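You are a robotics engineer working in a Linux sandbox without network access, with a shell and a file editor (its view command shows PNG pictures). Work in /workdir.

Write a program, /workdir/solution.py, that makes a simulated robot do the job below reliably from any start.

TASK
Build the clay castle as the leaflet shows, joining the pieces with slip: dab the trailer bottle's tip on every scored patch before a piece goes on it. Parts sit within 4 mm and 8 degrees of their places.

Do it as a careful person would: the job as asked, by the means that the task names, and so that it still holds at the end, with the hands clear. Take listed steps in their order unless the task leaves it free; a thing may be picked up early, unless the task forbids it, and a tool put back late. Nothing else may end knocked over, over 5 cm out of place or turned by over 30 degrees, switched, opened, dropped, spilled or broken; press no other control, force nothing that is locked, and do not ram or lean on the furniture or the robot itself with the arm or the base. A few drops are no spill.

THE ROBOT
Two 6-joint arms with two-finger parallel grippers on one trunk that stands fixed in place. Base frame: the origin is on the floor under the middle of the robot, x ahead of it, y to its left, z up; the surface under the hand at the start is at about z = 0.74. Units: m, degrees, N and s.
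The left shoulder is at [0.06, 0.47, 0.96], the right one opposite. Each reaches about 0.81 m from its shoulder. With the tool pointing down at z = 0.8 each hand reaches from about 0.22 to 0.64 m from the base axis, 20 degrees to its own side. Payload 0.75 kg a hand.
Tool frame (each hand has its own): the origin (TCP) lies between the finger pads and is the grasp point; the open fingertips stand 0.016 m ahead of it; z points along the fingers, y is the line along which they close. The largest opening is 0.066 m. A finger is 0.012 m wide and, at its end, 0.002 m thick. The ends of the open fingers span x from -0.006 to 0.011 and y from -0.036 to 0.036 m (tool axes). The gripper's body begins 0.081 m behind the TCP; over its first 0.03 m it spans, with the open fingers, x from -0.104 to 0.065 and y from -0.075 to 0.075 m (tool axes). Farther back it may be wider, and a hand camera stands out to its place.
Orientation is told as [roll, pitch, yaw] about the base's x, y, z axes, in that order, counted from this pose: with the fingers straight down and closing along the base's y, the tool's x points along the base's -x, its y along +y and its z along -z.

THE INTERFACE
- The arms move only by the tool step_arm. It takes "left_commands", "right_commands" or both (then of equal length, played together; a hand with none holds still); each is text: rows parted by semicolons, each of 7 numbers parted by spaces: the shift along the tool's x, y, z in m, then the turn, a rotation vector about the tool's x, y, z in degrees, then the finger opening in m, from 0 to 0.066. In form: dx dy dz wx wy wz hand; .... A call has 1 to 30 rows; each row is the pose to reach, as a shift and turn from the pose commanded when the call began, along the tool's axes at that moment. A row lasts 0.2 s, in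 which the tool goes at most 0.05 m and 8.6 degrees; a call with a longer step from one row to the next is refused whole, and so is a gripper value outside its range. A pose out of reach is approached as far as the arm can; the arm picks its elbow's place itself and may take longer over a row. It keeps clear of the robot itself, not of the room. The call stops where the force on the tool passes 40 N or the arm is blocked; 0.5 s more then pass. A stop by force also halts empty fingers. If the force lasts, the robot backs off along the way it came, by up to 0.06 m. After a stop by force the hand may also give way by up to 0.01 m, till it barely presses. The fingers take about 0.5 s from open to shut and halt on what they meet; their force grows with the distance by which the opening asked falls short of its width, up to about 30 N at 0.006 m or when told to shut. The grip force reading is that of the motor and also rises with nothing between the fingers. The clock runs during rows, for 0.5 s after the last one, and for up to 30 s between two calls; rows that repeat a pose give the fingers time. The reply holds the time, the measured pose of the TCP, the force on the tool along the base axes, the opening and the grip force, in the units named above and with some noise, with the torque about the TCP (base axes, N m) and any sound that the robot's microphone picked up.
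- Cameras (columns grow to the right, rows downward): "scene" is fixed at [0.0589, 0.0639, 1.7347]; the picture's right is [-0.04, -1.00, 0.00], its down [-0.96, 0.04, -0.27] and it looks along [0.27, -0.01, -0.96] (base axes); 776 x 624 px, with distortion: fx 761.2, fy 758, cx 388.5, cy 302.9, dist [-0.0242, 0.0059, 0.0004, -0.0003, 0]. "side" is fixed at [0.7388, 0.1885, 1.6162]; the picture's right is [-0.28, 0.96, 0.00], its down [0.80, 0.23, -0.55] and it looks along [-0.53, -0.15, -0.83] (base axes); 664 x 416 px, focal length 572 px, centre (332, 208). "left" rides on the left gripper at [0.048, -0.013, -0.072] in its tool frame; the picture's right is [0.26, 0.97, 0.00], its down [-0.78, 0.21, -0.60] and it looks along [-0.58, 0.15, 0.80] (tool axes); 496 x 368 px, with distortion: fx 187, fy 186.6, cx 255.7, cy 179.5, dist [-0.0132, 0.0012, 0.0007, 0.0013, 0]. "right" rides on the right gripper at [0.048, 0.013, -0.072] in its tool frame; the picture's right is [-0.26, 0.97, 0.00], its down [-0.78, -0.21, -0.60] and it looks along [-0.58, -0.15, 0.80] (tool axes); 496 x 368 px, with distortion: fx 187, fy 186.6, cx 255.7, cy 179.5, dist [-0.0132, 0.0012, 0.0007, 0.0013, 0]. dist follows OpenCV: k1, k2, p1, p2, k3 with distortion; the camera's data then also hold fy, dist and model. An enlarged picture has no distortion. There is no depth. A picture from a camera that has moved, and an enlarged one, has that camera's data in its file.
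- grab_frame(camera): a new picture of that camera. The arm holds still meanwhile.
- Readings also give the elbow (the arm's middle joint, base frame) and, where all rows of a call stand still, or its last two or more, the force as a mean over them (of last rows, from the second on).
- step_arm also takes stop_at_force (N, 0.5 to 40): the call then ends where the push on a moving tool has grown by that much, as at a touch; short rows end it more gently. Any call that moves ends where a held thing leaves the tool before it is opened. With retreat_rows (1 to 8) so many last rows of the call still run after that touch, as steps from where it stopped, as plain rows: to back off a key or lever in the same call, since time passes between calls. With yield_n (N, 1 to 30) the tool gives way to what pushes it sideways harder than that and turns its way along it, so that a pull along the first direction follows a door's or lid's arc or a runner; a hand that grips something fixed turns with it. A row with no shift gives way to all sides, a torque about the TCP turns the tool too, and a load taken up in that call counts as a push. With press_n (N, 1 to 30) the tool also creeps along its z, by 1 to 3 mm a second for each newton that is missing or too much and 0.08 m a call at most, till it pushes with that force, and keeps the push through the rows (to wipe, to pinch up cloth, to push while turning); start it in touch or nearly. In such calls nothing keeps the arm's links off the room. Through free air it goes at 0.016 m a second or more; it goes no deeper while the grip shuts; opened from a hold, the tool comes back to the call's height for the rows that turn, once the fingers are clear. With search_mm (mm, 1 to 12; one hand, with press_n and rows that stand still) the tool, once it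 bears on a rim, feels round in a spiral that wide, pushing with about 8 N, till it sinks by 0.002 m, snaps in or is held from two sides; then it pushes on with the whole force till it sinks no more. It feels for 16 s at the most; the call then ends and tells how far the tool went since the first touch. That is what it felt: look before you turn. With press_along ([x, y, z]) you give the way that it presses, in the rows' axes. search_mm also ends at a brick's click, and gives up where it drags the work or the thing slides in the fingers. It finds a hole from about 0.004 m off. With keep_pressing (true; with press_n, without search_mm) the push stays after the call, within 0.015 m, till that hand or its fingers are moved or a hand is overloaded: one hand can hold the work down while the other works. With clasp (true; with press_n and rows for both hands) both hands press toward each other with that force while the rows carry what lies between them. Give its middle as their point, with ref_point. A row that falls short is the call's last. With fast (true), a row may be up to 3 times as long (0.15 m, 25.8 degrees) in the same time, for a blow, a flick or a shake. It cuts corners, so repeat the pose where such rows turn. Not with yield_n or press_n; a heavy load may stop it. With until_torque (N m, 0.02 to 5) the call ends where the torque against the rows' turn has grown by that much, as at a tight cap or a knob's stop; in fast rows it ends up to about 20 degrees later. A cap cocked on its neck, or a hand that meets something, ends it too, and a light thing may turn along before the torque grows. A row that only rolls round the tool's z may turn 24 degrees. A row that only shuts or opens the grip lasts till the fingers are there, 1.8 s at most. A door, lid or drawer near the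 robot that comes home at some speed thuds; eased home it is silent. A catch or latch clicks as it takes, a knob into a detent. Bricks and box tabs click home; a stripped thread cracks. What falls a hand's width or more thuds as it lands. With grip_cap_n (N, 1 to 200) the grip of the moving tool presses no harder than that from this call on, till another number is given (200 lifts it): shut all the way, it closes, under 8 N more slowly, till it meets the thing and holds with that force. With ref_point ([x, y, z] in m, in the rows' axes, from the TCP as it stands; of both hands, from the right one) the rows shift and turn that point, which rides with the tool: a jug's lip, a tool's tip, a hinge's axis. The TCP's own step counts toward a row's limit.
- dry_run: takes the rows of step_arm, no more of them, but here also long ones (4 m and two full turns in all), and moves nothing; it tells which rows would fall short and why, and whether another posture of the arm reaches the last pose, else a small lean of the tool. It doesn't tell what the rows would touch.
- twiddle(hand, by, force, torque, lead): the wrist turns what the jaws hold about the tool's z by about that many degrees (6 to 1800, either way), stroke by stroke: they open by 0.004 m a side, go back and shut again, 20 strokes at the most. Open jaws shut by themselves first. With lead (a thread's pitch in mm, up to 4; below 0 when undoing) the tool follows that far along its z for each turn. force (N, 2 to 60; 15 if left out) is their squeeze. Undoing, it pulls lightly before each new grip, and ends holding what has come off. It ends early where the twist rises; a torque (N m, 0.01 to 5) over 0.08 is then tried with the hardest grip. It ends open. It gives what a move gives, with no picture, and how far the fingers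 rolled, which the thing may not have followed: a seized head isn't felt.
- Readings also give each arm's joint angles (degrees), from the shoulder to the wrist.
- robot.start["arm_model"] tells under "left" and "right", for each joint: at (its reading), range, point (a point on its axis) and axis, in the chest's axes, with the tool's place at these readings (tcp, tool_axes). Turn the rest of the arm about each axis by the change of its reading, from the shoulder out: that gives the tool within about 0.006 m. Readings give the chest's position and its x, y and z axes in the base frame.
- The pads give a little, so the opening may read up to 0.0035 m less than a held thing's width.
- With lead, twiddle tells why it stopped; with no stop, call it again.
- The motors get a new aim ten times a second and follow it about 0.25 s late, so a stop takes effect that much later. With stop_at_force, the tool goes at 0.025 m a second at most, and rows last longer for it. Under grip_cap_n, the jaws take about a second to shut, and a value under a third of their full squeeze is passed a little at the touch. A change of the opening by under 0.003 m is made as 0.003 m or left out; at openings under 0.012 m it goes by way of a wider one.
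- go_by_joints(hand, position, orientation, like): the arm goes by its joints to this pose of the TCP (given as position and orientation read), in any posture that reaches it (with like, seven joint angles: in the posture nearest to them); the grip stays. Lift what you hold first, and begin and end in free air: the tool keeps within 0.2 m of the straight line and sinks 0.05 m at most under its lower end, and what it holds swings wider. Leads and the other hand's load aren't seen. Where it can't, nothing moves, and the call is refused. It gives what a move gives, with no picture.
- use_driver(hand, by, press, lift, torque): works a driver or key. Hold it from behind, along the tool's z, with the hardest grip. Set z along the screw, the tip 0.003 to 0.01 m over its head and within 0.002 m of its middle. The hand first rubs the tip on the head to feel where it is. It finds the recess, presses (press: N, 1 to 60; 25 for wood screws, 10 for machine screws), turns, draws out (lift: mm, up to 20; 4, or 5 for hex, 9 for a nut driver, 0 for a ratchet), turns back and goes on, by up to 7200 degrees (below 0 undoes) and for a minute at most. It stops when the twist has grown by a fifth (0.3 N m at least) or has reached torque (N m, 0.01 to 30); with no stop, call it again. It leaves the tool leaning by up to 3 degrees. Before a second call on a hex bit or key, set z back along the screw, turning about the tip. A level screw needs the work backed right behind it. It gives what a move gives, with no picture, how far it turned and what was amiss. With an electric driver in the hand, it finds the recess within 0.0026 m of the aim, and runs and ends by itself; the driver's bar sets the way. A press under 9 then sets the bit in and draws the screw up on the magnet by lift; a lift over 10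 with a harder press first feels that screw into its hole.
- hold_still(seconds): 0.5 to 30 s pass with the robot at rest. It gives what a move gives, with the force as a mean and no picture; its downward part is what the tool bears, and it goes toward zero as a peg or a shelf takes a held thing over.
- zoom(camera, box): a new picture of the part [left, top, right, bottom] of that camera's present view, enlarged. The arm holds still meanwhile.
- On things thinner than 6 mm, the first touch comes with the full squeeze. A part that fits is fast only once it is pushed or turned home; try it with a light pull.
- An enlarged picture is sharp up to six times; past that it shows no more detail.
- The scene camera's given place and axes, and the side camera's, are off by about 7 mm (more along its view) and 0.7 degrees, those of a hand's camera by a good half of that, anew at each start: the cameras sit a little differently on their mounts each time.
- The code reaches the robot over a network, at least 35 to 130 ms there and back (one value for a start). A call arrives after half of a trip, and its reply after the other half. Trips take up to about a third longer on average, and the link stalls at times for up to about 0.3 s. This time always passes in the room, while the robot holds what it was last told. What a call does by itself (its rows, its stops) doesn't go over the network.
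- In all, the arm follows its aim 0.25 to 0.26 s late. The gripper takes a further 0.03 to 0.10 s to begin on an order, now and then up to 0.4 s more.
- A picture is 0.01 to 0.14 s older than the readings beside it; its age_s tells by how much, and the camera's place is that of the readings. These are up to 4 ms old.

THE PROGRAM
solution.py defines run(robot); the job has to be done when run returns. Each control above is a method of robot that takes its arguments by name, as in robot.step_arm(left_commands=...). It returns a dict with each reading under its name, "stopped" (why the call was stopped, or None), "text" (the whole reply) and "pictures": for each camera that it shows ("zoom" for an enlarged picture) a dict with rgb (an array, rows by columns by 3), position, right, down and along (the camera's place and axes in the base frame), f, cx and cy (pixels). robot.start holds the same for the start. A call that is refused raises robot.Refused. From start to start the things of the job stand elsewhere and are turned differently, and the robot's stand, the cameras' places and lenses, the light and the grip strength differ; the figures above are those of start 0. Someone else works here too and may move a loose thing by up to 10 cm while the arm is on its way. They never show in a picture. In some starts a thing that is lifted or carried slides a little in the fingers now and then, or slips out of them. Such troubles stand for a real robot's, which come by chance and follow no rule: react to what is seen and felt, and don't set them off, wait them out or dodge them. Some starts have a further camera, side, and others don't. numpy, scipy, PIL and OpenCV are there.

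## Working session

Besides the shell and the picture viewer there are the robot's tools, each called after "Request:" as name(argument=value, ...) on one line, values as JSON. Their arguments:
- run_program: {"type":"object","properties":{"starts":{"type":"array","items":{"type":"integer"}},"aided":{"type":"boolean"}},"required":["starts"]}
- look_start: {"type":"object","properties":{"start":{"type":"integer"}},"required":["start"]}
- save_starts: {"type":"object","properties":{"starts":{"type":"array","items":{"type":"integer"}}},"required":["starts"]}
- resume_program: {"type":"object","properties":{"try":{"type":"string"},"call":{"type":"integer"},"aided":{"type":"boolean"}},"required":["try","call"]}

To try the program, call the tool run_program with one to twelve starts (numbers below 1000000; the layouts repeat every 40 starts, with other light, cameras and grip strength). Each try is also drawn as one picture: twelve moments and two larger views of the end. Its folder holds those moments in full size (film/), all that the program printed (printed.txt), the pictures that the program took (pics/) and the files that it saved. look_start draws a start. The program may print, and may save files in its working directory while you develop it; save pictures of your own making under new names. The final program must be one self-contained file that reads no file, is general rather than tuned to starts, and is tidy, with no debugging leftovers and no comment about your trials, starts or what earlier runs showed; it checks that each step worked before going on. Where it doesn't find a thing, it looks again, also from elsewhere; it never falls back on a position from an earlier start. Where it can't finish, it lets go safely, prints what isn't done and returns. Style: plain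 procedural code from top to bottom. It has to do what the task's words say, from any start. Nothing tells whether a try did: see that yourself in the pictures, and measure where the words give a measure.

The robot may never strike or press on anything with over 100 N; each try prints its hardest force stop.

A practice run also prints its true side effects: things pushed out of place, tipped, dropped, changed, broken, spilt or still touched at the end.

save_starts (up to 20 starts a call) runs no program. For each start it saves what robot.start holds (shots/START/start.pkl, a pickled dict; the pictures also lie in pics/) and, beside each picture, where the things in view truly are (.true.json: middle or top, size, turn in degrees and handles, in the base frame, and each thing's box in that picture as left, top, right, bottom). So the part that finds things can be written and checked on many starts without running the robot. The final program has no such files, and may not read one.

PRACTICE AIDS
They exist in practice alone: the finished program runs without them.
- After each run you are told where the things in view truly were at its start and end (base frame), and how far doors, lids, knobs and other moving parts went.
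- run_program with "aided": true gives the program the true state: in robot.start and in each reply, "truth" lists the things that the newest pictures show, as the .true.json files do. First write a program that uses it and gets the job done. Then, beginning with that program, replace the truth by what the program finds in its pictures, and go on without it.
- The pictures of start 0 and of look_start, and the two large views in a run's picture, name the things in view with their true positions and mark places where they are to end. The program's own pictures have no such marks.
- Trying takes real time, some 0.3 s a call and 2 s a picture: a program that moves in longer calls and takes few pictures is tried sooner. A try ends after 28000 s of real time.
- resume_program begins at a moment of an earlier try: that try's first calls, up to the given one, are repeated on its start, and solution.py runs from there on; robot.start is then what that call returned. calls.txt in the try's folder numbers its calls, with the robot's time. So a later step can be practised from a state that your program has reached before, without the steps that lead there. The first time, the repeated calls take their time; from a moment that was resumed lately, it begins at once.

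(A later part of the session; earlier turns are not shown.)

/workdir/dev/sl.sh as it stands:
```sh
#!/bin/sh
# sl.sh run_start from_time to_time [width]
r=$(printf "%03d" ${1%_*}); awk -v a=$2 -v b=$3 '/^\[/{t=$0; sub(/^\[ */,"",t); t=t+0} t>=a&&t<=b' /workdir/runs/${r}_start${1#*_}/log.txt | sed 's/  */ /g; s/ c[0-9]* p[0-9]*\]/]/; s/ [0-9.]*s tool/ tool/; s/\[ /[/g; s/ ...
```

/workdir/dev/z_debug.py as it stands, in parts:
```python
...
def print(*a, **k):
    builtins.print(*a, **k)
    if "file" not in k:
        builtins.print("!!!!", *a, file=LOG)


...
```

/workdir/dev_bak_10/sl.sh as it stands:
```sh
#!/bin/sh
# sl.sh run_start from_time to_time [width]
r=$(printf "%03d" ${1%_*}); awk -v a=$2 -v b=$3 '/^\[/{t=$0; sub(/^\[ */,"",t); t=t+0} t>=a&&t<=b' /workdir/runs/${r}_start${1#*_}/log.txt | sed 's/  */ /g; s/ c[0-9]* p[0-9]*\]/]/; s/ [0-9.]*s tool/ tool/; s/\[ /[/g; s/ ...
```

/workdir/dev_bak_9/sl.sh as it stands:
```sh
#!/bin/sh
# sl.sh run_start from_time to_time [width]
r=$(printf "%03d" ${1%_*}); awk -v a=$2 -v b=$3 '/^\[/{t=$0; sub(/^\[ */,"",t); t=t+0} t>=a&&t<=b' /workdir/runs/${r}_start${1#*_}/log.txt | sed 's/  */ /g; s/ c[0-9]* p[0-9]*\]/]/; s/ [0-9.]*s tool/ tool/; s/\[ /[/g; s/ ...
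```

Request:
run_program(starts=[5040,5043,5046,5049,5051,5053,5056,5059,5064,5067,5070,5077], aided=true)

```text
start 5040: the program ran to its end; ended at 937 s after 536 calls; force stops 2, the hardest at 46 N; side effects: castle board is still touched; picture: runs/056_start5040/film.png
truly, at the start (base frame, m): castle floor middle [0.365, 0.041, 0.753], turned 0.0 degrees; gate wall middle [0.323, 0.17, 0.776], turned -90.0 degrees; window wall middle [0.395, 0.155, 0.776], turned -90.0 degrees; short wall middle [0.362, 0.317, 0.767], turned 2.0 degrees; round tower middle [0.368, 0.259, 0.783], turned -143.0 degrees; cone roof middle [0.278, -0.085, 0.769], turned -125.0 degrees; short wall middle [0.423, 0.227, 0.776], turned 91.0 degrees; round tower middle [0.29, 0.304, 0.783], turned 139.0 degrees; cone roof middle [0.256, -0.302, 0.769], turned 139.0 degrees; battlement roof middle [0.356, -0.194, 0.758], turned 7.0 degrees; square turret middle [0.221, 0.057, 0.762], turned -169.0 degrees; pyramid spire middle [0.209, -0.015, 0.765], turned -13.0 degrees; clay pieces board middle [0.315, -0.02, 0.744], turned -90.0 degrees; castle leaflet middle [0.572, -0.04, 0.873], turned -90.0 degrees; slip trailer bottle middle [0.345, -0.305, 0.829], turned -90.0 degrees; wooden spoon middle [0.512, 0.4, 0.747], turned -89.0 degrees
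truly, at the end (base frame, m): castle floor middle [0.368, 0.048, 0.753], turned -1.0 degrees; gate wall middle [0.368, 0.032, 0.786], turned 179.0 degrees; window wall middle [0.368, 0.078, 0.786], turned 179.0 degrees; short wall middle [0.406, 0.054, 0.786], turned -91.0 degrees; round tower middle [0.37, 0.263, 0.783], turned -143.0 degrees; cone roof middle [0.281, -0.081, 0.769], turned -125.0 degrees; short wall middle [0.33, 0.055, 0.786], turned 89.0 degrees; round tower middle [0.292, 0.308, 0.783], turned 139.0 degrees; cone roof middle [0.259, -0.298, 0.769], turned 139.0 degrees; battlement roof middle [0.369, 0.054, 0.823], turned 179.0 degrees; square turret middle [0.223, 0.061, 0.762], turned -169.0 degrees; pyramid spire middle [0.206, -0.017, 0.765], turned -18.0 degrees; clay pieces board middle [0.318, -0.016, 0.744], turned -90.0 degrees; slip trailer bottle middle [0.344, -0.301, 0.829], turned -92.0 degrees; trailer stand middle [0.347, -0.301, 0.786], turned -90.0 degrees; black engobe brush middle [0.468, 0.7, 0.746], turned -88.0 degrees
97 s: the turret is not where it seemed to lie
136 s: the turret is not where it seemed to lie
166 s: the turret is not where it seemed to lie
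199 s: the turret is not where it seemed to lie
234 s: the turret is not where it seemed to lie
267 s: the turret is not where it seemed to lie
309 s: the turret is not where it seemed to lie
345 s: the turret is not where it seemed to lie
374 s: the turret is not where it seemed to lie
839 s: the fingers did not close on the turret
892 s: the right arm stopped: stopped in row 7 (right hand): the force on the tool passed its limit at 41 N (the readings are from after the stop); the commanded pose is now the measured one
937 s: the right arm stopped: stopped in row 6 (right hand): the force on the tool passed its limit at 46 N (the readings are from after the stop); the commanded pose is now the measured one

start 5043: the program ran to its end; ended at 918 s after 505 calls; force stops 0; side effects: none; picture: runs/056_start5043/film.png
truly, at the start (base frame, m): castle floor middle [0.476, -0.177, 0.753], turned -90.0 degrees; gate wall middle [0.432, 0.013, 0.776], turned -90.0 degrees; window wall middle [0.504, -0.002, 0.776], turned -90.0 degrees; short wall middle [0.446, 0.134, 0.776], turned 51.0 degrees; round tower middle [0.32, -0.008, 0.783], turned -97.0 degrees; cone roof middle [0.311, -0.145, 0.769], turned -2.0 degrees; short wall middle [0.38, -0.18, 0.776], turned 119.0 degrees; round tower middle [0.342, 0.087, 0.783], turned 176.0 degrees; cone roof middle [0.33, -0.47, 0.769], turned 34.0 degrees; battlement roof middle [0.338, -0.293, 0.758], turned 90.0 degrees; square turret middle [0.53, -0.31, 0.762], turned -64.0 degrees; pyramid spire middle [0.433, -0.38, 0.765], turned 15.0 degrees; slip trailer bottle middle [0.451, -0.462, 0.829], turned -90.0 degrees; wire scoring tool middle [0.573, 0.109, 0.746], turned -86.0 degrees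; clay pieces board middle [0.422, -0.177, 0.744], turned -90.0 degrees; trailer stand middle [0.451, -0.462, 0.786], turned -90.0 degrees
truly, at the end (base frame, m): castle floor middle [0.476, -0.177, 0.753], turned -90.0 degrees; gate wall middle [0.459, -0.176, 0.786], turned -90.0 degrees; window wall middle [0.506, -0.177, 0.786], turned -91.0 degrees; short wall middle [0.481, -0.214, 0.786], turned -1.0 degrees; round tower middle [0.483, -0.109, 0.794], turned 96.0 degrees; cone roof middle [0.482, -0.108, 0.849], turned 28.0 degrees; short wall middle [0.482, -0.139, 0.786], turned 179.0 degrees; round tower middle [0.481, -0.245, 0.793], turned -154.0 degrees; cone roof middle [0.482, -0.245, 0.849], turned 18.0 degrees; battlement roof middle [0.482, -0.177, 0.823], turned 90.0 degrees; square turret middle [0.482, -0.177, 0.838], turned -90.0 degrees; pyramid spire middle [0.483, -0.176, 0.869], turned 0.0 degrees; slip trailer bottle middle [0.447, -0.464, 0.829], turned -91.0 degrees; trailer stand middle [0.447, -0.463, 0.786], turned -92.0 degrees; black engobe brush middle [0.568, 0.55, 0.746], turned -88.0 degrees
639 s: the spire is not where the right hand expected it

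start 5046: the program ran to its end; ended at 995 s after 520 calls; force stops 0; side effects: none; picture: runs/056_start5046/film.png
truly, at the start (base frame, m): castle floor middle [0.418, -0.02, 0.753], turned -90.0 degrees; gate wall middle [0.373, 0.17, 0.776], turned -90.0 degrees; window wall middle [0.445, 0.155, 0.776], turned -90.0 degrees; short wall middle [0.269, 0.212, 0.776], turned 25.0 degrees; round tower middle [0.422, 0.288, 0.783], turned 136.0 degrees; cone roof middle [0.301, -0.129, 0.769], turned -141.0 degrees; short wall middle [0.292, -0.051, 0.776], turned -66.0 degrees; round tower middle [0.29, 0.272, 0.783], turned 171.0 degrees; cone roof middle [0.29, -0.266, 0.769], turned -104.0 degrees; battlement roof middle [0.404, -0.174, 0.758], turned 96.0 degrees; square turret middle [0.495, 0.115, 0.759], turned -163.0 degrees; pyramid spire middle [0.291, 0.054, 0.765], turned -115.0 degrees; slip trailer bottle middle [0.395, -0.305, 0.829], turned -90.0 degrees; trailer stand middle [0.395, -0.305, 0.786], turned -90.0 degrees; clay pieces board middle [0.365, -0.02, 0.744], turned -90.0 degrees; castle leaflet middle [0.622, -0.04, 0.873], turned -90.0 degrees
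truly, at the end (base frame, m): castle floor middle [0.417, -0.022, 0.753], turned -90.0 degrees; gate wall middle [0.4, -0.023, 0.786], turned 90.0 degrees; window wall middle [0.447, -0.022, 0.786], turned -89.0 degrees; short wall middle [0.425, -0.058, 0.787], turned 180.0 degrees; round tower middle [0.423, -0.092, 0.793], turned 104.0 degrees; cone roof middle [0.424, 0.047, 0.849], turned 174.0 degrees; short wall middle [0.423, 0.015, 0.786], turned 0.0 degrees; round tower middle [0.423, 0.047, 0.793], turned 109.0 degrees; cone roof middle [0.421, -0.09, 0.849], turned -119.0 degrees; battlement roof middle [0.424, -0.021, 0.824], turned 90.0 degrees; square turret middle [0.424, -0.022, 0.838], turned 180.0 degrees; pyramid spire middle [0.423, -0.021, 0.87], turned -90.0 degrees; slip trailer bottle middle [0.396, -0.306, 0.829], turned -93.0 degrees; black engobe brush middle [0.518, 0.7, 0.746], turned -88.0 degrees; slip brush middle [0.518, 0.47, 0.746], turned -93.0 degrees; trailer stand middle [0.395, -0.305, 0.786], turned -90.0 degrees
590 s: the spire seems to have moved

start 5049: the program ran to its end; ended at 1049 s after 555 calls; force stops 0; side effects: none; picture: runs/056_start5049/film.png
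truly, at the start (base frame, m): castle floor middle [0.538, 0.031, 0.753], turned -76.0 degrees; gate wall middle [0.473, 0.22, 0.776], turned -90.0 degrees; window wall middle [0.545, 0.205, 0.776], turned -90.0 degrees; short wall middle [0.639, 0.294, 0.763], turned 5.0 degrees; round tower middle [0.537, 0.349, 0.783], turned -112.0 degrees; cone roof middle [0.377, -0.149, 0.769], turned -77.0 degrees; short wall middle [0.369, 0.165, 0.776], turned 134.0 degrees; round tower middle [0.364, 0.22, 0.783], turned -42.0 degrees; cone roof middle [0.389, -0.26, 0.769], turned 74.0 degrees; battlement roof middle [0.525, -0.148, 0.758], turned -90.0 degrees; square turret middle [0.437, 0.112, 0.762], turned -109.0 degrees; pyramid spire middle [0.369, 0.074, 0.765], turned 154.0 degrees; slip trailer bottle middle [0.495, -0.255, 0.829], turned -90.0 degrees; trailer stand middle [0.495, -0.255, 0.786], turned -90.0 degrees; clay pieces board middle [0.465, 0.03, 0.744], turned -90.0 degrees; castle leaflet middle [0.722, 0.01, 0.873], turned -90.0 degrees
truly, at the end (base frame, m): castle floor middle [0.535, 0.03, 0.753], turned -76.0 degrees; gate wall middle [0.519, 0.027, 0.786], turned 104.0 degrees; window wall middle [0.565, 0.037, 0.786], turned -75.0 degrees; short wall middle [0.551, -0.004, 0.786], turned -167.0 degrees; round tower middle [0.558, -0.035, 0.794], turned 128.0 degrees; cone roof middle [0.527, 0.098, 0.849], turned -93.0 degrees; short wall middle [0.532, 0.066, 0.786], turned 15.0 degrees; round tower middle [0.526, 0.099, 0.794], turned 168.0 degrees; cone roof middle [0.558, -0.034, 0.85], turned 131.0 degrees; battlement roof middle [0.54, 0.032, 0.824], turned -76.0 degrees; square turret middle [0.54, 0.032, 0.839], turned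 -77.0 degrees; pyramid spire middle [0.542, 0.032, 0.869], turned -164.0 degrees; slip trailer bottle middle [0.492, -0.255, 0.829], turned -89.0 degrees; slip brush middle [0.618, 0.52, 0.746], turned -93.0 degrees; black engobe brush middle [0.618, 0.75, 0.746], turned -88.0 degrees; trailer stand middle [0.493, -0.256, 0.786], turned -90.0 degrees

start 5051: the program ran to its end; ended at 1049 s after 518 calls; force stops 0; side effects: none; picture: runs/056_start5051/film.png
truly, at the start (base frame, m): castle floor middle [0.372, -0.054, 0.753], turned -88.0 degrees; gate wall middle [0.373, 0.12, 0.776], turned -90.0 degrees; window wall middle [0.445, 0.105, 0.776], turned -90.0 degrees; short wall middle [0.459, 0.023, 0.776], turned 166.0 degrees; round tower middle [0.266, 0.172, 0.783], turned 23.0 degrees; cone roof middle [0.295, -0.206, 0.769], turned -176.0 degrees; short wall middle [0.251, 0.257, 0.776], turned -18.0 degrees; round tower middle [0.515, 0.101, 0.776], turned -15.0 degrees; cone roof middle [0.259, -0.367, 0.769], turned 172.0 degrees; battlement roof middle [0.397, -0.248, 0.758], turned -94.0 degrees; square turret middle [0.26, 0.06, 0.762], turned -83.0 degrees; pyramid spire middle [0.468, -0.33, 0.765], turned 168.0 degrees; slip trailer bottle middle [0.395, -0.355, 0.829], turned -90.0 degrees; wire scoring tool middle [0.523, 0.209, 0.746], turned -86.0 degrees; clay pieces board middle [0.365, -0.07, 0.744], turned -90.0 degrees; trailer stand middle [0.395, -0.355, 0.786], turned -90.0 degrees
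truly, at the end (base frame, m): castle floor middle [0.372, -0.053, 0.753], turned -88.0 degrees; gate wall middle [0.356, -0.054, 0.786], turned 92.0 degrees; window wall middle [0.402, -0.052, 0.787], turned -88.0 degrees; short wall middle [0.376, -0.015, 0.786], turned -178.0 degrees; round tower middle [0.383, -0.12, 0.793], turned 42.0 degrees; cone roof middle [0.377, 0.015, 0.849], turned 141.0 degrees; short wall middle [0.379, -0.089, 0.786], turned -178.0 degrees; round tower middle [0.378, 0.015, 0.794], turned -88.0 degrees; cone roof middle [0.381, -0.122, 0.849], turned 116.0 degrees; battlement roof middle [0.38, -0.054, 0.824], turned -88.0 degrees; square turret middle [0.38, -0.054, 0.839], turned -88.0 degrees; pyramid spire middle [0.379, -0.053, 0.87], turned -88.0 degrees; slip trailer bottle middle [0.391, -0.357, 0.829], turned -90.0 degrees; trailer stand middle [0.391, -0.357, 0.786], turned -92.0 degrees; black engobe brush middle [0.518, 0.65, 0.746], turned -88.0 degrees; slip brush middle [0.518, 0.42, 0.746], turned -93.0 degrees

start 5053: the program ran to its end; ended at 976 s after 516 calls; force stops 0; side effects: none; picture: runs/056_start5053/film.png
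truly, at the start (base frame, m): castle floor middle [0.368, -0.07, 0.753], turned -90.0 degrees; gate wall middle [0.323, 0.12, 0.776], turned -90.0 degrees; window wall middle [0.395, 0.105, 0.776], turned -90.0 degrees; short wall middle [0.421, 0.218, 0.776], turned -119.0 degrees; round tower middle [0.3, 0.21, 0.783], turned 179.0 degrees; cone roof middle [0.225, -0.165, 0.769], turned 178.0 degrees; short wall middle [0.38, 0.19, 0.776], turned -111.0 degrees; round tower middle [0.215, 0.051, 0.783], turned -19.0 degrees; cone roof middle [0.283, -0.104, 0.769], turned -6.0 degrees; battlement roof middle [0.327, -0.233, 0.758], turned 116.0 degrees; square turret middle [0.28, 0.137, 0.762], turned 156.0 degrees; pyramid spire middle [0.265, -0.022, 0.765], turned 125.0 degrees; slip trailer bottle middle [0.345, -0.355, 0.829], turned -90.0 degrees; clay pieces board middle [0.315, -0.07, 0.744], turned -90.0 degrees; castle leaflet middle [0.572, -0.09, 0.873], turned -90.0 degrees; wire scoring tool middle [0.473, 0.209, 0.746], turned -86.0 degrees
truly, at the end (base frame, m): castle floor middle [0.368, -0.07, 0.753], turned -90.0 degrees; gate wall middle [0.353, -0.07, 0.786], turned 90.0 degrees; window wall middle [0.398, -0.07, 0.786], turned -89.0 degrees; short wall middle [0.376, -0.106, 0.786], turned 179.0 degrees; round tower middle [0.376, -0.138, 0.793], turned -169.0 degrees; cone roof middle [0.376, -0.138, 0.849], turned 113.0 degrees; short wall middle [0.375, -0.031, 0.786], turned 180.0 degrees; round tower middle [0.375, -0.001, 0.794], turned 71.0 degrees; cone roof middle [0.375, -0.001, 0.849], turned 99.0 degrees; battlement roof middle [0.376, -0.07, 0.823], turned 90.0 degrees; square turret middle [0.375, -0.07, 0.838],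 turned -90.0 degrees; pyramid spire middle [0.376, -0.07, 0.869], turned 90.0 degrees; slip trailer bottle middle [0.342, -0.357, 0.829], turned -85.0 degrees; black engobe brush middle [0.468, 0.65, 0.746], turned -88.0 degrees; trailer stand middle [0.342, -0.356, 0.786], turned -91.0 degrees; slip brush middle [0.468, 0.42, 0.746], turned -93.0 degrees
899 s: the cone is not where the right hand expected it

start 5056: the program ran to its end; ended at 945 s after 492 calls; force stops 0; side effects: none; picture: runs/056_start5056/film.png
truly, at the start (base frame, m): castle floor middle [0.397, -0.168, 0.753], turned 93.0 degrees; gate wall middle [0.323, 0.02, 0.776], turned -90.0 degrees; window wall middle [0.395, 0.005, 0.776], turned -90.0 degrees; short wall middle [0.307, -0.277, 0.776], turned 99.0 degrees; round tower middle [0.215, 0.207, 0.758], turned 0.0 degrees; cone roof middle [0.215, -0.137, 0.769], turned 55.0 degrees; short wall middle [0.424, 0.098, 0.776], turned -38.0 degrees; round tower middle [0.255, 0.067, 0.783], turned 20.0 degrees; cone roof middle [0.272, -0.368, 0.769], turned -68.0 degrees; battlement roof middle [0.375, -0.348, 0.758], turned -90.0 degrees; square turret middle [0.212, -0.058, 0.762], turned -150.0 degrees; pyramid spire middle [0.306, -0.19, 0.765], turned -27.0 degrees; slip trailer bottle middle [0.345, -0.455, 0.829], turned -90.0 degrees; clay pieces board middle [0.315, -0.17, 0.744], turned -90.0 degrees; trailer stand middle [0.345, -0.455, 0.786], turned -90.0 degrees; wire scoring tool middle [0.473, 0.109, 0.746], turned -86.0 degrees
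truly, at the end (base frame, m): castle floor middle [0.397, -0.168, 0.753], turned 93.0 degrees; gate wall middle [0.414, -0.168, 0.786], turned -87.0 degrees; window wall middle [0.368, -0.169, 0.786], turned -87.0 degrees; short wall middle [0.393, -0.205, 0.786], turned 3.0 degrees; round tower middle [0.386, -0.1, 0.793], turned -165.0 degrees; cone roof middle [0.386, -0.1, 0.849], turned 164.0 degrees; short wall middle [0.387, -0.132, 0.786], turned -179.0 degrees; round tower middle [0.394, -0.237, 0.793], turned -7.0 degrees; cone roof middle [0.393, -0.237, 0.849], turned -50.0 degrees; battlement roof middle [0.39, -0.169, 0.823], turned -87.0 degrees; square turret middle [0.389, -0.169, 0.838], turned -86.0 degrees; pyramid spire middle [0.389, -0.168, 0.868], turned 2.0 degrees; slip trailer bottle middle [0.342, -0.455, 0.829], turned -101.0 degrees; trailer stand middle [0.342, -0.456, 0.786], turned -89.0 degrees; black engobe brush middle [0.468, 0.55, 0.746], turned -88.0 degrees; slip brush middle [0.468, 0.32, 0.746], turned -93.0 degrees

start 5059: the program ran to its end; ended at 1151 s after 594 calls; force stops 0; side effects: none; picture: runs/056_start5059/film.png
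truly, at the start (base frame, m): castle floor middle [0.518, -0.136, 0.753], turned -93.0 degrees; gate wall middle [0.473, 0.07, 0.776], turned -90.0 degrees; window wall middle [0.545, 0.055, 0.776], turned -90.0 degrees; short wall middle [0.609, -0.001, 0.769], turned -178.0 degrees; round tower middle [0.412, 0.101, 0.783], turned -37.0 degrees; cone roof middle [0.409, -0.342, 0.769], turned 107.0 degrees; short wall middle [0.35, 0.013, 0.776], turned -98.0 degrees; round tower middle [0.615, 0.19, 0.768], turned -26.0 degrees; cone roof middle [0.36, -0.409, 0.769], turned -105.0 degrees; battlement roof middle [0.509, -0.305, 0.758], turned -89.0 degrees; square turret middle [0.364, 0.237, 0.754], turned 164.0 degrees; pyramid spire middle [0.381, -0.094, 0.765], turned -155.0 degrees; slip trailer bottle middle [0.495, -0.405, 0.829], turned -90.0 degrees; trailer stand middle [0.495, -0.405, 0.786], turned -90.0 degrees; clay pieces board middle [0.465, -0.12, 0.744], turned -90.0 degrees; black engobe brush middle [0.618, 0.6, 0.746], turned -88.0 degrees
truly, at the end (base frame, m): castle floor middle [0.516, -0.137, 0.753], turned -93.0 degrees; gate wall middle [0.501, -0.135, 0.786], turned -94.0 degrees; window wall middle [0.544, -0.139, 0.787], turned -93.0 degrees; short wall middle [0.525, -0.099, 0.786], turned 176.0 degrees; round tower middle [0.519, -0.206, 0.793], turned -12.0 degrees; cone roof middle [0.526, -0.069, 0.85], turned -179.0 degrees; short wall middle [0.52, -0.173, 0.786], turned 176.0 degrees; round tower middle [0.527, -0.07, 0.794], turned -69.0 degrees; cone roof middle [0.518, -0.206, 0.849], turned -77.0 degrees; battlement roof middle [0.521, -0.137, 0.824], turned 86.0 degrees; square turret middle [0.521, -0.138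, 0.838], turned 176.0 degrees; pyramid spire middle [0.521, -0.138, 0.869], turned -94.0 degrees; slip trailer bottle middle [0.493, -0.405, 0.829], turned -84.0 degrees; trailer stand middle [0.495, -0.405, 0.786], turned -90.0 degrees; black engobe brush middle [0.618, 0.6, 0.746], turned -88.0 degrees; left table drawer middle [0.558, 0.605, 0.633], slid to 0.0 (shut 0.0, open 0.32)
truly, parts that move: left table drawer slides from 0 (shut) to 320 (open) mm: 0 at the start, 0 to 0 on the way, 0 at the end; right table drawer slides from 0 (shut) to 320 (open) mm: 0 at the start, 0 to 0 on the way, 0 at the end
830 s: the spire is not where the right hand expected it

start 5064: the program ran to its end; ended at 1143 s after 563 calls; force stops 0; side effects: none; picture: runs/056_start5064/film.png
truly, at the start (base frame, m): castle floor middle [0.468, -0.02, 0.753], turned -90.0 degrees; gate wall middle [0.423, 0.17, 0.776], turned -90.0 degrees; window wall middle [0.495, 0.155, 0.776], turned -90.0 degrees; short wall middle [0.315, 0.029, 0.776], turned -13.0 degrees; round tower middle [0.575, 0.252, 0.769], turned -89.0 degrees; cone roof middle [0.315, -0.114, 0.769], turned 127.0 degrees; short wall middle [0.449, 0.267, 0.776], turned -161.0 degrees; round tower middle [0.404, 0.355, 0.758], turned 176.0 degrees; cone roof middle [0.321, -0.318, 0.769], turned -164.0 degrees; battlement roof middle [0.367, -0.207, 0.758], turned 37.0 degrees; square turret middle [0.328, 0.251, 0.762], turned -60.0 degrees; pyramid spire middle [0.335, -0.017, 0.765], turned -91.0 degrees; slip trailer bottle middle [0.445, -0.305, 0.829], turned -90.0 degrees; clay pieces board middle [0.415, -0.02, 0.744], turned -90.0 degrees; wire scoring tool middle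 [0.571, 0.259, 0.746], turned -86.0 degrees; trailer stand middle [0.445, -0.305, 0.786], turned -90.0 degrees
truly, at the end (base frame, m): castle floor middle [0.468, -0.019, 0.753], turned -90.0 degrees; gate wall middle [0.452, -0.019, 0.786], turned 90.0 degrees; window wall middle [0.497, -0.019, 0.786], turned -89.0 degrees; short wall middle [0.475, 0.019, 0.786], turned -1.0 degrees; round tower middle [0.473, 0.049, 0.794], turned -147.0 degrees; cone roof middle [0.474, 0.05, 0.849], turned 114.0 degrees; short wall middle [0.474, -0.056, 0.786], turned -1.0 degrees; round tower middle [0.475, -0.087, 0.794], turned 111.0 degrees; cone roof middle [0.474, -0.087, 0.849], turned 0.0 degrees; battlement roof middle [0.475, -0.019, 0.823], turned -90.0 degrees; square turret middle [0.476, -0.02, 0.838], turned -179.0 degrees; pyramid spire middle [0.475, -0.02, 0.87], turned -90.0 degrees; slip trailer bottle middle [0.444, -0.304, 0.829], turned -89.0 degrees; black engobe brush middle [0.568, 0.7, 0.746], turned -88.0 degrees; trailer stand middle [0.445, -0.305, 0.786], turned -90.0 degrees; slip brush middle [0.568, 0.47, 0.746], turned -93.0 degrees
497 s: the roof is not where the right hand expected it

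start 5067: the program ran to its end; ended at 1048 s after 537 calls; force stops 0; side effects: none; picture: runs/056_start5067/film.png
truly, at the start (base frame, m): castle floor middle [0.469, 0.03, 0.753], turned -90.0 degrees; gate wall middle [0.423, 0.22, 0.776], turned -90.0 degrees; window wall middle [0.495, 0.205, 0.776], turned -90.0 degrees; short wall middle [0.303, 0.163, 0.776], turned 167.0 degrees; round tower middle [0.313, 0.259, 0.783], turned 137.0 degrees; cone roof middle [0.369, -0.277, 0.769], turned -70.0 degrees; short wall middle [0.393, -0.028, 0.776], turned 110.0 degrees; round tower middle [0.568, 0.237, 0.758], turned -88.0 degrees; cone roof middle [0.365, 0.072, 0.769], turned -162.0 degrees; battlement roof middle [0.44, -0.14, 0.758], turned -19.0 degrees; square turret middle [0.364, 0.389, 0.754], turned -12.0 degrees; pyramid spire middle [0.478, 0.288, 0.765], turned 161.0 degrees; slip trailer bottle middle [0.445, -0.255, 0.829], turned -90.0 degrees; clay pieces board middle [0.415, 0.03, 0.744], turned -90.0 degrees; trailer stand middle [0.445, -0.255, 0.786], turned -90.0 degrees; wire scoring tool middle [0.551, 0.311, 0.747], turned -92.0 degrees
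truly, at the end (base frame, m): castle floor middle [0.468, 0.03, 0.753], turned -90.0 degrees; gate wall middle [0.452, 0.031, 0.786], turned 90.0 degrees; window wall middle [0.498, 0.031, 0.786], turned 90.0 degrees; short wall middle [0.474, -0.006, 0.786], turned 0.0 degrees; round tower middle [0.474, -0.039, 0.793], turned 170.0 degrees; cone roof middle [0.475, -0.038, 0.849], turned -26.0 degrees; short wall middle [0.474, 0.068, 0.787], turned 180.0 degrees; round tower middle [0.476, 0.099, 0.794], turned -127.0 degrees; cone roof middle [0.476, 0.1, 0.849], turned -102.0 degrees; battlement roof middle [0.476, 0.031, 0.824], turned 90.0 degrees; square turret middle [0.476, 0.031, 0.838], turned 179.0 degrees; pyramid spire middle [0.475, 0.031, 0.869], turned 180.0 degrees; slip brush middle [0.568, 0.52, 0.746], turned -93.0 degrees; slip trailer bottle middle [0.444, -0.255, 0.829], turned -90.0 degrees; black engobe brush middle [0.568, 0.75, 0.746], turned -88.0 degrees; trailer stand middle [0.444, -0.256, 0.786], turned -90.0 degrees

start 5070: the program ran to its end; ended at 966 s after 501 calls; force stops 0; side effects: none; picture: runs/056_start5070/film.png
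truly, at the start (base frame, m): castle floor middle [0.368, -0.02, 0.753], turned -90.0 degrees; gate wall middle [0.323, 0.17, 0.776], turned -90.0 degrees; window wall middle [0.395, 0.155, 0.776], turned -90.0 degrees; short wall middle [0.44, 0.179, 0.767], turned 84.0 degrees; round tower middle [0.23, 0.266, 0.783], turned -153.0 degrees; cone roof middle [0.267, -0.227, 0.769], turned 39.0 degrees; short wall middle [0.464, 0.112, 0.77], turned -174.0 degrees; round tower middle [0.235, 0.086, 0.783], turned 139.0 degrees; cone roof middle [0.227, -0.308, 0.769], turned -110.0 degrees; battlement roof middle [0.375, -0.198, 0.758], turned -90.0 degrees; square turret middle [0.24, 0.181, 0.762], turned -161.0 degrees; pyramid spire middle [0.388, 0.251, 0.765], turned -14.0 degrees; slip trailer bottle middle [0.345, -0.305, 0.829], turned -90.0 degrees; clay pieces board middle [0.315, -0.02, 0.744], turned -90.0 degrees; trailer stand middle [0.345, -0.305, 0.786], turned -90.0 degrees; castle leaflet middle [0.572, -0.04, 0.873], turned -90.0 degrees
truly, at the end (base frame, m): castle floor middle [0.368, -0.02, 0.753], turned -90.0 degrees; gate wall middle [0.352, -0.02, 0.786], turned 90.0 degrees; window wall middle [0.397, -0.02, 0.786], turned 90.0 degrees; short wall middle [0.375, -0.056, 0.786], turned 0.0 degrees; round tower middle [0.374, -0.09, 0.793], turned -93.0 degrees; cone roof middle [0.374, 0.048, 0.849], turned -160.0 degrees; short wall middle [0.374, 0.017, 0.786], turned -180.0 degrees; round tower middle [0.374, 0.048, 0.794], turned 35.0 degrees; cone roof middle [0.375, -0.09, 0.849], turned 173.0 degrees; battlement roof middle [0.374, -0.022, 0.823], turned -90.0 degrees; square turret middle [0.374, -0.02, 0.838], turned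 -90.0 degrees; pyramid spire middle [0.375, -0.022, 0.869], turned 0.0 degrees; slip trailer bottle middle [0.344, -0.306, 0.829], turned -83.0 degrees; slip brush middle [0.468, 0.47, 0.746], turned -93.0 degrees; trailer stand middle [0.344, -0.305, 0.786], turned -90.0 degrees; wooden spoon middle [0.512, 0.4, 0.747], turned -89.0 degrees
734 s: the tower is not where the right hand expected it

start 5077: the program ran to its end; ended at 977 s after 521 calls; force stops 0; side effects: none; picture: runs/056_start5077/film.png
truly, at the start (base frame, m): castle floor middle [0.476, 0.029, 0.753], turned -90.0 degrees; gate wall middle [0.43, 0.219, 0.776], turned -90.0 degrees; window wall middle [0.502, 0.204, 0.776], turned -90.0 degrees; short wall middle [0.388, 0.061, 0.776], turned 46.0 degrees; round tower middle [0.389, 0.194, 0.783], turned 72.0 degrees; cone roof middle [0.312, 0.195, 0.769], turned -64.0 degrees; short wall middle [0.373, 0.106, 0.776], turned 98.0 degrees; round tower middle [0.382, 0.278, 0.783], turned -136.0 degrees; cone roof middle [0.33, -0.212, 0.769], turned 1.0 degrees; battlement roof middle [0.334, -0.124, 0.758], turned 80.0 degrees; square turret middle [0.312, 0.126, 0.762], turned -50.0 degrees; pyramid spire middle [0.457, 0.307, 0.765], turned 93.0 degrees; slip trailer bottle middle [0.452, -0.256, 0.829], turned -90.0 degrees; trailer stand middle [0.452, -0.256, 0.786], turned -90.0 degrees; clay pieces board middle [0.422, 0.029, 0.744], turned -90.0 degrees; castle leaflet middle [0.672, 0.01, 0.873], turned -90.0 degrees
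truly, at the end (base frame, m): castle floor middle [0.475, 0.029, 0.753], turned -90.0 degrees; gate wall middle [0.46, 0.03, 0.786], turned -90.0 degrees; window wall middle [0.504, 0.03, 0.786], turned 90.0 degrees; short wall middle [0.481, 0.067, 0.786], turned 0.0 degrees; round tower middle [0.482, 0.099, 0.794], turned -119.0 degrees; cone roof middle [0.482, 0.099, 0.849], turned -64.0 degrees; short wall middle [0.482, -0.007, 0.786], turned 0.0 degrees; round tower middle [0.482, -0.039, 0.794], turned 85.0 degrees; cone roof middle [0.482, -0.038, 0.849], turned 107.0 degrees; battlement roof middle [0.481, 0.03, 0.823], turned 90.0 degrees; square turret middle [0.481, 0.03, 0.838], turned -90.0 degrees; pyramid spire middle [0.481, 0.03, 0.869], turned 90.0 degrees; slip brush middle [0.568, 0.52, 0.746], turned -93.0 degrees; black engobe brush middle [0.568, 0.75, 0.746], turned -88.0 degrees; slip trailer bottle middle [0.45, -0.258, 0.829], turned -89.0 degrees; trailer stand middle [0.45, -0.257, 0.786], turned -91.0 degrees
326 s: the tower seems to have moved
```

```bash
cd /workdir; python3 dev/score.py 56; cd dev; sh sl.sh 56_5040 0 175 230 | grep -v "settle\|fingers" | head -60
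```

```text
056_start5040 11 max 364.9 mm 17 deg tilt 1 | roun(66.5,208.5,-10.0) cone(-16.4,-137.0,-80.0) roun(-12.2,252.1,-10.0) cone(-34.6,-354.3,-80.0) squa(-145.2,4.0,-76.0) pyra(-160.8,-74.3,-104.0)
056_start5043 11 max 1.8 mm 1 deg tilt 1 | gate(-1.0,-1.5,0.0)
056_start5046 11 max 2.5 mm 1 deg tilt 2 | gate(1.0,-1.5,0.0) shor(-1.0,1.5,1.0) cone(-0.3,-2.5,-0.0)
056_start5049 11 max 2.3 mm 2 deg tilt 1 | wind(0.5,2.3,0.0) cone(0.4,2.2,-0.0) roun(-0.8,1.5,1.0)
056_start5051 11 max 2.4 mm 0 deg tilt 1 | wind(0.0,1.5,1.0) roun(-1.0,2.2,0.0) roun(0.6,1.9,1.0) batt(1.3,1.5,1.0) squa(1.3,1.5,1.0)
056_start5053 11 max 2.1 mm 1 deg tilt 2 | shor(-1.0,1.5,0.0) shor(-2.0,0.5,0.0)
056_start5056 11 max 1.8 mm 2 deg tilt 1 | pyra(0.4,1.5,-1.0)
056_start5059 11 max 1.8 mm 1 deg tilt 1 | batt(-0.3,-1.5,1.0)
056_start5064 11 max 1.8 mm 1 deg tilt 2 | roun(0.3,-1.5,1.0) squa(1.0,1.5,-0.0)
056_start5067 11 max 2.3 mm 1 deg tilt 1 | wind(-1.0,1.5,0.0) roun(-0.7,1.5,1.0) cone(-1.7,1.5,-0.0) batt(-1.0,1.5,1.0) squa(-1.0,1.5,-0.0)
056_start5070 11 max 2.1 mm 0 deg tilt 2 | batt(2.0,-0.5,-0.0) pyra(2.0,0.5,-0.0)
056_start5077 11 max 2.0 mm 0 deg tilt 1 | roun(-1.7,0.5,1.0)
[0] recover 
[10] P1 36.1s lost [] tipped [('bottle', 0), ('turret', 17), ('short wall', 0), ('short wall', 0), ('tower', 31)] unknown ['window wall', 'window wall', 'turret', 'tower']
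[46] L2 l q0.98 h tool[-6.8 -10.3 1.5][-1.1 1.2 0.8]
[49] L3 l q1.02 h tool[0 2.4 -1.5][0 -0.2 -0.]
[52] L4 l q0.99 h tool[-0.4 -0.6 0.][0.1 -0.1 0.1]
[60] L5 r q0.98 h tool[-12.4 -8.5 -5.8][-0.4 0.5 -0.7]
[63] L6 r q0.93 h tool[6.6 -1.9 7.7][1.3 0.9 -0.1]
[66] L7 r q0.99 h tool[0.7 0.6 -0.6][0.2 0.3 -0.2]
[66] ROUND ['window wall', 'short wall', 'short wall', 'gate wall']
[72] L8 r q0.66 h tool[0.6 0.1 -0.6][0.2 0.1 0.2] turret(95,0.69,0.46)[4.2 -5.4 16.7][-28.7 -146.8 23.9]
[77] L9 r q0.62 h tool[0.3 -1. 0.1][0.1 -0.1 0.2] turret(108,0.65,0.56)[0 13. 10.4][-1.9 -4.5 6.1]
[82] L10 r q0.86 h tool[-1.8 -1.5 -1.7][-0.1 0.2 -0.1] turret(123,0.89,0.73)[-3. -5. 1.5][-5.3 -11.1 -7.3]
[86] L11 r q0.61 h tool[0.3 -0.7 0.4][-0.1 0.1 0.] turret(99,0.63,0.39)[5.1 1.3 -7.2][1.5 6.8 -3.2]
[91] L12 r q0.77 h tool[-0.1 0.6 -0.1][0.1 0. -0.] turret(136,0.80,0.64)[-10.8 -15.6 13.9][13.3 -15.8 2.2]
[97] L13 r q0.62 h tool[1. 0.7 -0.2][0. 0. -0.1] turret(91,0.65,0.39)[8.9 3.7 -16.8][-3. 19.9 1.8]
!!!! 97 s: the turret is not where it seemed to lie
[97] recover 
[103] P14 1.0s lost [] tipped [('bottle', 0), ('turret', 33), ('short wall', 0), ('short wall', 0), ('tower', 31)] unknown ['turret', 'tower']
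[103] ROUND ['window wall', 'short wall', 'short wall', 'gate wall']
[111] L15 r q0.95 h tool[-0.5 -0.2 -1.3][-0.1 0. 0.] turret(124,0.98,0.89)[1.3 6.4 29.7][-36.4 -145.8 43.5]
[117] L16 r q0.68 h tool[0.5 -0.1 0.7][0 0. 0.1] turret(101,0.71,0.60)[6.1 -8.1 -14.9][0.6 3.3 2.1]
[120] L17 r q0.79 h tool[0.5 -1.2 -0.6][0 -0.1 0.2] turret(96,0.81,0.63)[0.5 7.3 0.8][-1.8 5.2 -1.1]
[127] L18 r q0.66 h tool[0.5 -0.5 0.4][0.2 -0.2 -0.1] turret(139,0.71,0.54)[-6.2 -18.7 4.6][5.1 -12. -2.1]
[134] L19 r q0.70 h tool[0.4 -0.6 0.][0 0 0.] turret(95,0.73,0.61)[7.1 17.6 -8.][-0.7 8.3 -0.3]
[136] L20 r q0.70 h tool[-0.2 0.1 -0.6][0. 0 -0.] turret(117,0.73,0.56)[0. 2.3 5.8][-8.2 -1.4 3.6]
!!!! 136 s: the turret is not where it seemed to lie
[136] recover 
[144] P21 1.0s lost [] tipped [('bottle', 0), ('turret', 15), ('short wall', 0), ('short wall', 0), ('tower', 31)] unknown ['turret', 'tower']
[144] ROUND ['window wall', 'short wall', 'short wall', 'gate wall']
[152] L22 r q0.51 h tool[0.6 0.6 0.4][0. 0. -0.2] turret(111,0.54,0.49)[0.6 -8.2 -1.7][16.8 -8.9 -3.4]
[155] L23 r q0.61 h tool[0.7 1.3 2.][0.3 0 0.] turret(137,0.64,0.54)[5.5 7.1 1.4][-14.4 7.8 5.7]
[159] L24 r q0.87 h tool[0.2 -1.4 -2.7][-0.3 0. -0.1] turret(109,0.90,0.81)[-1.4 -6.1 35.4][-35.4 -166.1 12.6]
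[161] L25 r q0.85 h tool[0.1 -0.1 -0.4][-0.1 0.1 0.1] turret(110,0.88,0.73)[3.9 5.8 -10.3][-1.6 17.3 0.2]
[163] L26 r q0.85 h tool[-0.4 0.4 -1.2][0 0.1 -0.] turret(104,0.87,0.73)[-4.5 -6.4 6.5][1.9 -0.1 -0.6]
[166] L27 r q0.81 h tool[0.9 -0.8 -0.2][-0.1 -0.1 0.1] turret(121,0.84,0.69)[5.1 5.7 -5.4][-2.6 -6. 0.8]
!!!! 166 s: the turret is not where it seemed to lie
[166] recover 
[173] P28 1.0s lost [] tipped [('bottle', 0), ('turret', 33), ('short wall', 0), ('short wall', 0), ('tower', 31)] unknown ['turret', 'tower']
[173] ROUND ['window wall', 'short wall', 'short wall', 'gate wall']
```

```bash
cd /workdir/dev; cat p8_locate.py
```

```text
# ---------------------------------------------------------------- finding the things

IN_STAND = pose(None, (0, 0, 12 * MM))


def board_grid(xs, ys, zs):
    return apply(WORLD.board.T, np.array(list(itertools.product(xs, ys, zs))))


def plan_of(picture, tiles):
    centre = WORLD.board.T[:2, 3]
    plan = plan_view(picture.T[:3, 3], centre - [0.2, 0.42], centre + [0.32, 0.56], FINE)
    paint(plan, picture)
    whole = plan.rgb.copy()
    for tile in tiles:
        paint(plan, tile, whole)
    return plan


def scene_plan():
    """A plan of the table from enlarged scene pictures, set right by the board's outline."""
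    for arm in WORLD.arms:
        park(arm)
    picture = view_of(WORLD.robot.grab_frame(camera="scene")["pictures"]["scene"])
    first = WORLD.leaflet is None
    if first:
        WORLD.board = find_board(picture)
    board = WORLD.board
    area = board_grid(np.arange(-0.5, 0.381, 0.02), np.arange(-0.14, 0.201, 0.02), [0.02])
    plan = plan_of(picture, [view_of(WORLD.robot.zoom(camera="scene", box=box)["pictures"]["zoom"])
                             for box in tile_boxes(picture, area)])
    for view, share in ((halved(plan), 1), (halved(plan), 0.5), (plan, 0.5)):
        view.T, doubt = plan.T, share * spread([2, 2, 10], [0.6, 0.6, 0.5])
        match = fit(view, [board], [freedom(None, doubt, middle_of(board))], [PLATFORM], wide=view is not plan)
        plan.T = view.T
    if match < 0.3:
        raise Trouble("the board is not seen")
    if first:
        leaflet = WORLD.leaflet = body("leaflet", board.T @ pose(None, (0.021, 0.1615, 0)))
        fit(cropped(plan, middle_of(leaflet), 0.35, 1.5 * MM), [leaflet],
            [freedom([leaflet], spread([3.5, 12, 0], [0, 0, 0.7]), leaflet.T[:3, 3].copy())])
        WORLD.fixtures += [board, leaflet]
    return plan


def hand_plan(arm, along):
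    """A plan of one part of the board from a hand's camera."""
    use_arm(arm)
    point = apply(WORLD.board.T, [along, 0.02, 0.01])
    go_view(arm, point, 0.28, UP)
    return plan_of(look(arm, [], point[None], 0.8), [])


def outline_kind(thing):
    return "window wall" if thing.kind in LONG_WALLS else thing.kind


def take_over(thing, found, survey):
    """A lost thing is this one that was found."""
    T = found.T
    if thing is WORLD.floor and thing.shape.height > 0.02:
        T = max(T, T @ pose(rot_z(np.pi)), key=lambda A: A[:3, 0] @ thing.T[:3, 0])
    thing.T, thing.lost, thing.rivals = T, False, found.rivals
    thing.sure = thing.flat = found.flat and off_board(WORLD.board, middle_of(thing)) < -0.012 and (
        tilt_of(T) < 5 * DEG or thing.kind == "turret")
    if among(thing, WORLD.pieces):
        give_variants(thing)
        if thing.flat:
            weigh(survey.fine, thing, survey.things)
    elif thing is not WORLD.bottle:
        thing.sure = thing.flat = True


def locate(plan, check):
    """Search a plan for the lost things; with check, first see whether the others are still in their places."""
    survey, stand, bottle = prepare_survey(plan, WORLD.board, WORLD.leaflet), WORLD.stand, WORLD.bottle
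    for thing in present():
        trial = body(thing.kind, thing.T)
        survey.things, accepted = without(present(), thing), survey.things
        judge(survey, trial, loose_spread(thing, 1.0))
        survey.things = accepted
        thing.lost = check and trial.score < 0.95 and (trial.seen > 30 or thing is not bottle)
        if not thing.lost:
            if check and thing.flat and miss_of(trial.T, thing.T)[0] > 4 * MM:
                thing.T = trial.T
            accept(survey, thing)
    bottle.lost = bottle.lost or (stand.lost and among(bottle, present()))
    lost = [t for t in without(WORLD.things, bottle) if t.lost]
    kinds = ["bottle in stand" if t is stand and bottle.lost else outline_kind(t) for t in lost]
    for found in detect(survey, kinds) if lost else ():
        take_over(next(t for t, kind in zip(lost, kinds) if t.lost and kind == found.kind), found, survey)
    if stand.lost:
        grid = project(survey.coarse, board_grid(np.arange(-0.36, 0.4, 0.05), np.arange(-0.1, 0.16, 0.05), [0.04]))
        for found in detect(survey, ["stand"], [(pixel, 1.0) for pixel in grid]):
            take_over(stand, found, survey)
    if bottle.lost and not stand.lost:
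        home = body("bottle", stand.T @ IN_STAND)
        survey.things = [t for t in survey.things if "stand" not in t.kind] + [stand]
        judge(survey, home, spread([1, 1, 2], [2, 2, 0]))
        elsewhere = detect(survey, ["bottle"]) if home.match < 0.5 else []
        if elsewhere:
            take_over(bottle, elsewhere[0], survey)
        elif home.match > 0.3:
            bottle.T, bottle.lost, bottle.flat, bottle.sure = stand.T @ IN_STAND, False, False, True
    tell_long_walls_apart()


def find_things():
    """Look over the table with the scene camera, and with the hands for what that does not show."""
    locate(scene_plan(), True)
    left, right = WORLD.arms
    for arm, along in ((left, -0.2), (left, -0.38), (right, 0.0), (right, 0.24)):
        if any(t.lost for t in WORLD.things) and left.held is None and right.held is None:
            for piece in WORLD.pieces * WORLD.floor.lost:  # Without the floor, the clay's colour was only a guess.
                piece.lost = True
            locate(hand_plan(arm, along), False)
    for thing in WORLD.things:
        thing.missed = False


def bottle_is_home():
    return np.linalg.norm((inverse(WORLD.stand.T @ IN_STAND) @ WORLD.bottle.T)[:3, 3]) < 15 * MM


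def aligned(T, piece):
    """Of the poses that have the same outline as T, the one turned least from the piece's."""
    turns = [v.turn for v in piece.variants] or [np.eye(4)]
    return max((T @ turn @ like for turn in turns for like in likes_of(piece.shape)),
               key=lambda A: np.trace(A[:3, :3].T @ piece.T[:3, :3]))


def telling_side(piece, sides_seen):
    """The direction from which a look would tell most about a piece."""
    faces = [(piece.T @ v.turn)[:3, 2] for v in piece.variants if v.odds > piece.variants[0].odds - 2.01]
    if "wall" in piece.kind:
        faces = [piece.T[:3, 1], -piece.T[:3, 1]]
    home = shoulder_of(nearest_arm(middle_of(piece))) - middle_of(piece)
    sides = [np.array([0.7 * np.cos(a), 0.7 * np.sin(a), 0.71]) for a in np.arange(16) * np.pi / 8]
    return max(sides, key=lambda side: sum(np.clip(face @ side, 0, 0.6) for face in faces) * (not piece.known)
               + 0.5 * home @ side - 2 * sum(max(side @ seen - 0.55, 0) for seen in sides_seen))


def refute(piece):
    piece.lost = True
    WORLD.refuted.append((outline_kind(piece), middle_of(piece)))


def inspect(piece):
    """Look at a piece from several sides till two looks agree on its pose and it is clear which way up it is."""
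    arm = nearest_arm(middle_of(piece))
    sides_seen, last = [], None
    while not (piece.sure and (piece.known or not piece.variants)):
        if len(sides_seen) == (3 if last is None else 6):
            if piece.sure:
                piece.known = True
                return
            refute(piece)
            raise Trouble(f"the {piece.kind} is not where it seemed to lie")
        use_arm(arm)
        arm.asked = WIDEST
        sides_seen.append(telling_side(piece, sides_seen))
        go_view(arm, middle_of(piece), 0.14 + piece.shape.radius, sides_seen[-1])
        try:
            look(arm, [piece], corners_of(piece), 0.45,
                 [] if piece.sure else [piece.T] + [aligned(T, piece) for T in piece.rivals])
        except Trouble:
            if piece.sure:
                refute(piece)
                raise
            continue
        if last is not None and not piece.sure:
            last = aligned(last, piece)
            turned = rot_vector(last[:3, :3].T @ piece.T[:3, :3]) * [1, 1, piece.shape.turns > 0]
            piece.sure = (np.linalg.norm(apply(last, piece.shape.middle) - middle_of(piece)) < 6 * MM
                          and np.linalg.norm(turned) < 6 * DEG)
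        last = piece.T
```

```bash
cd /workdir/runs/056_start5040; python3 -c "
import cv2,numpy as np
a=cv2.imread('P001.jpg');print(a.shape)
ims=[cv2.resize(cv2.imread(f'L{n:03d}.jpg'),(400,297)) for n in (8,10,15)]
b=np.hstack(ims)
a=cv2.resize(a,(1200,int(1200*a.shape[0]/a.shape[1])))
cv2.imwrite('/tmp/a.png',np.vstack([a,b]))"
```

```text
(867, 1633, 3)
```

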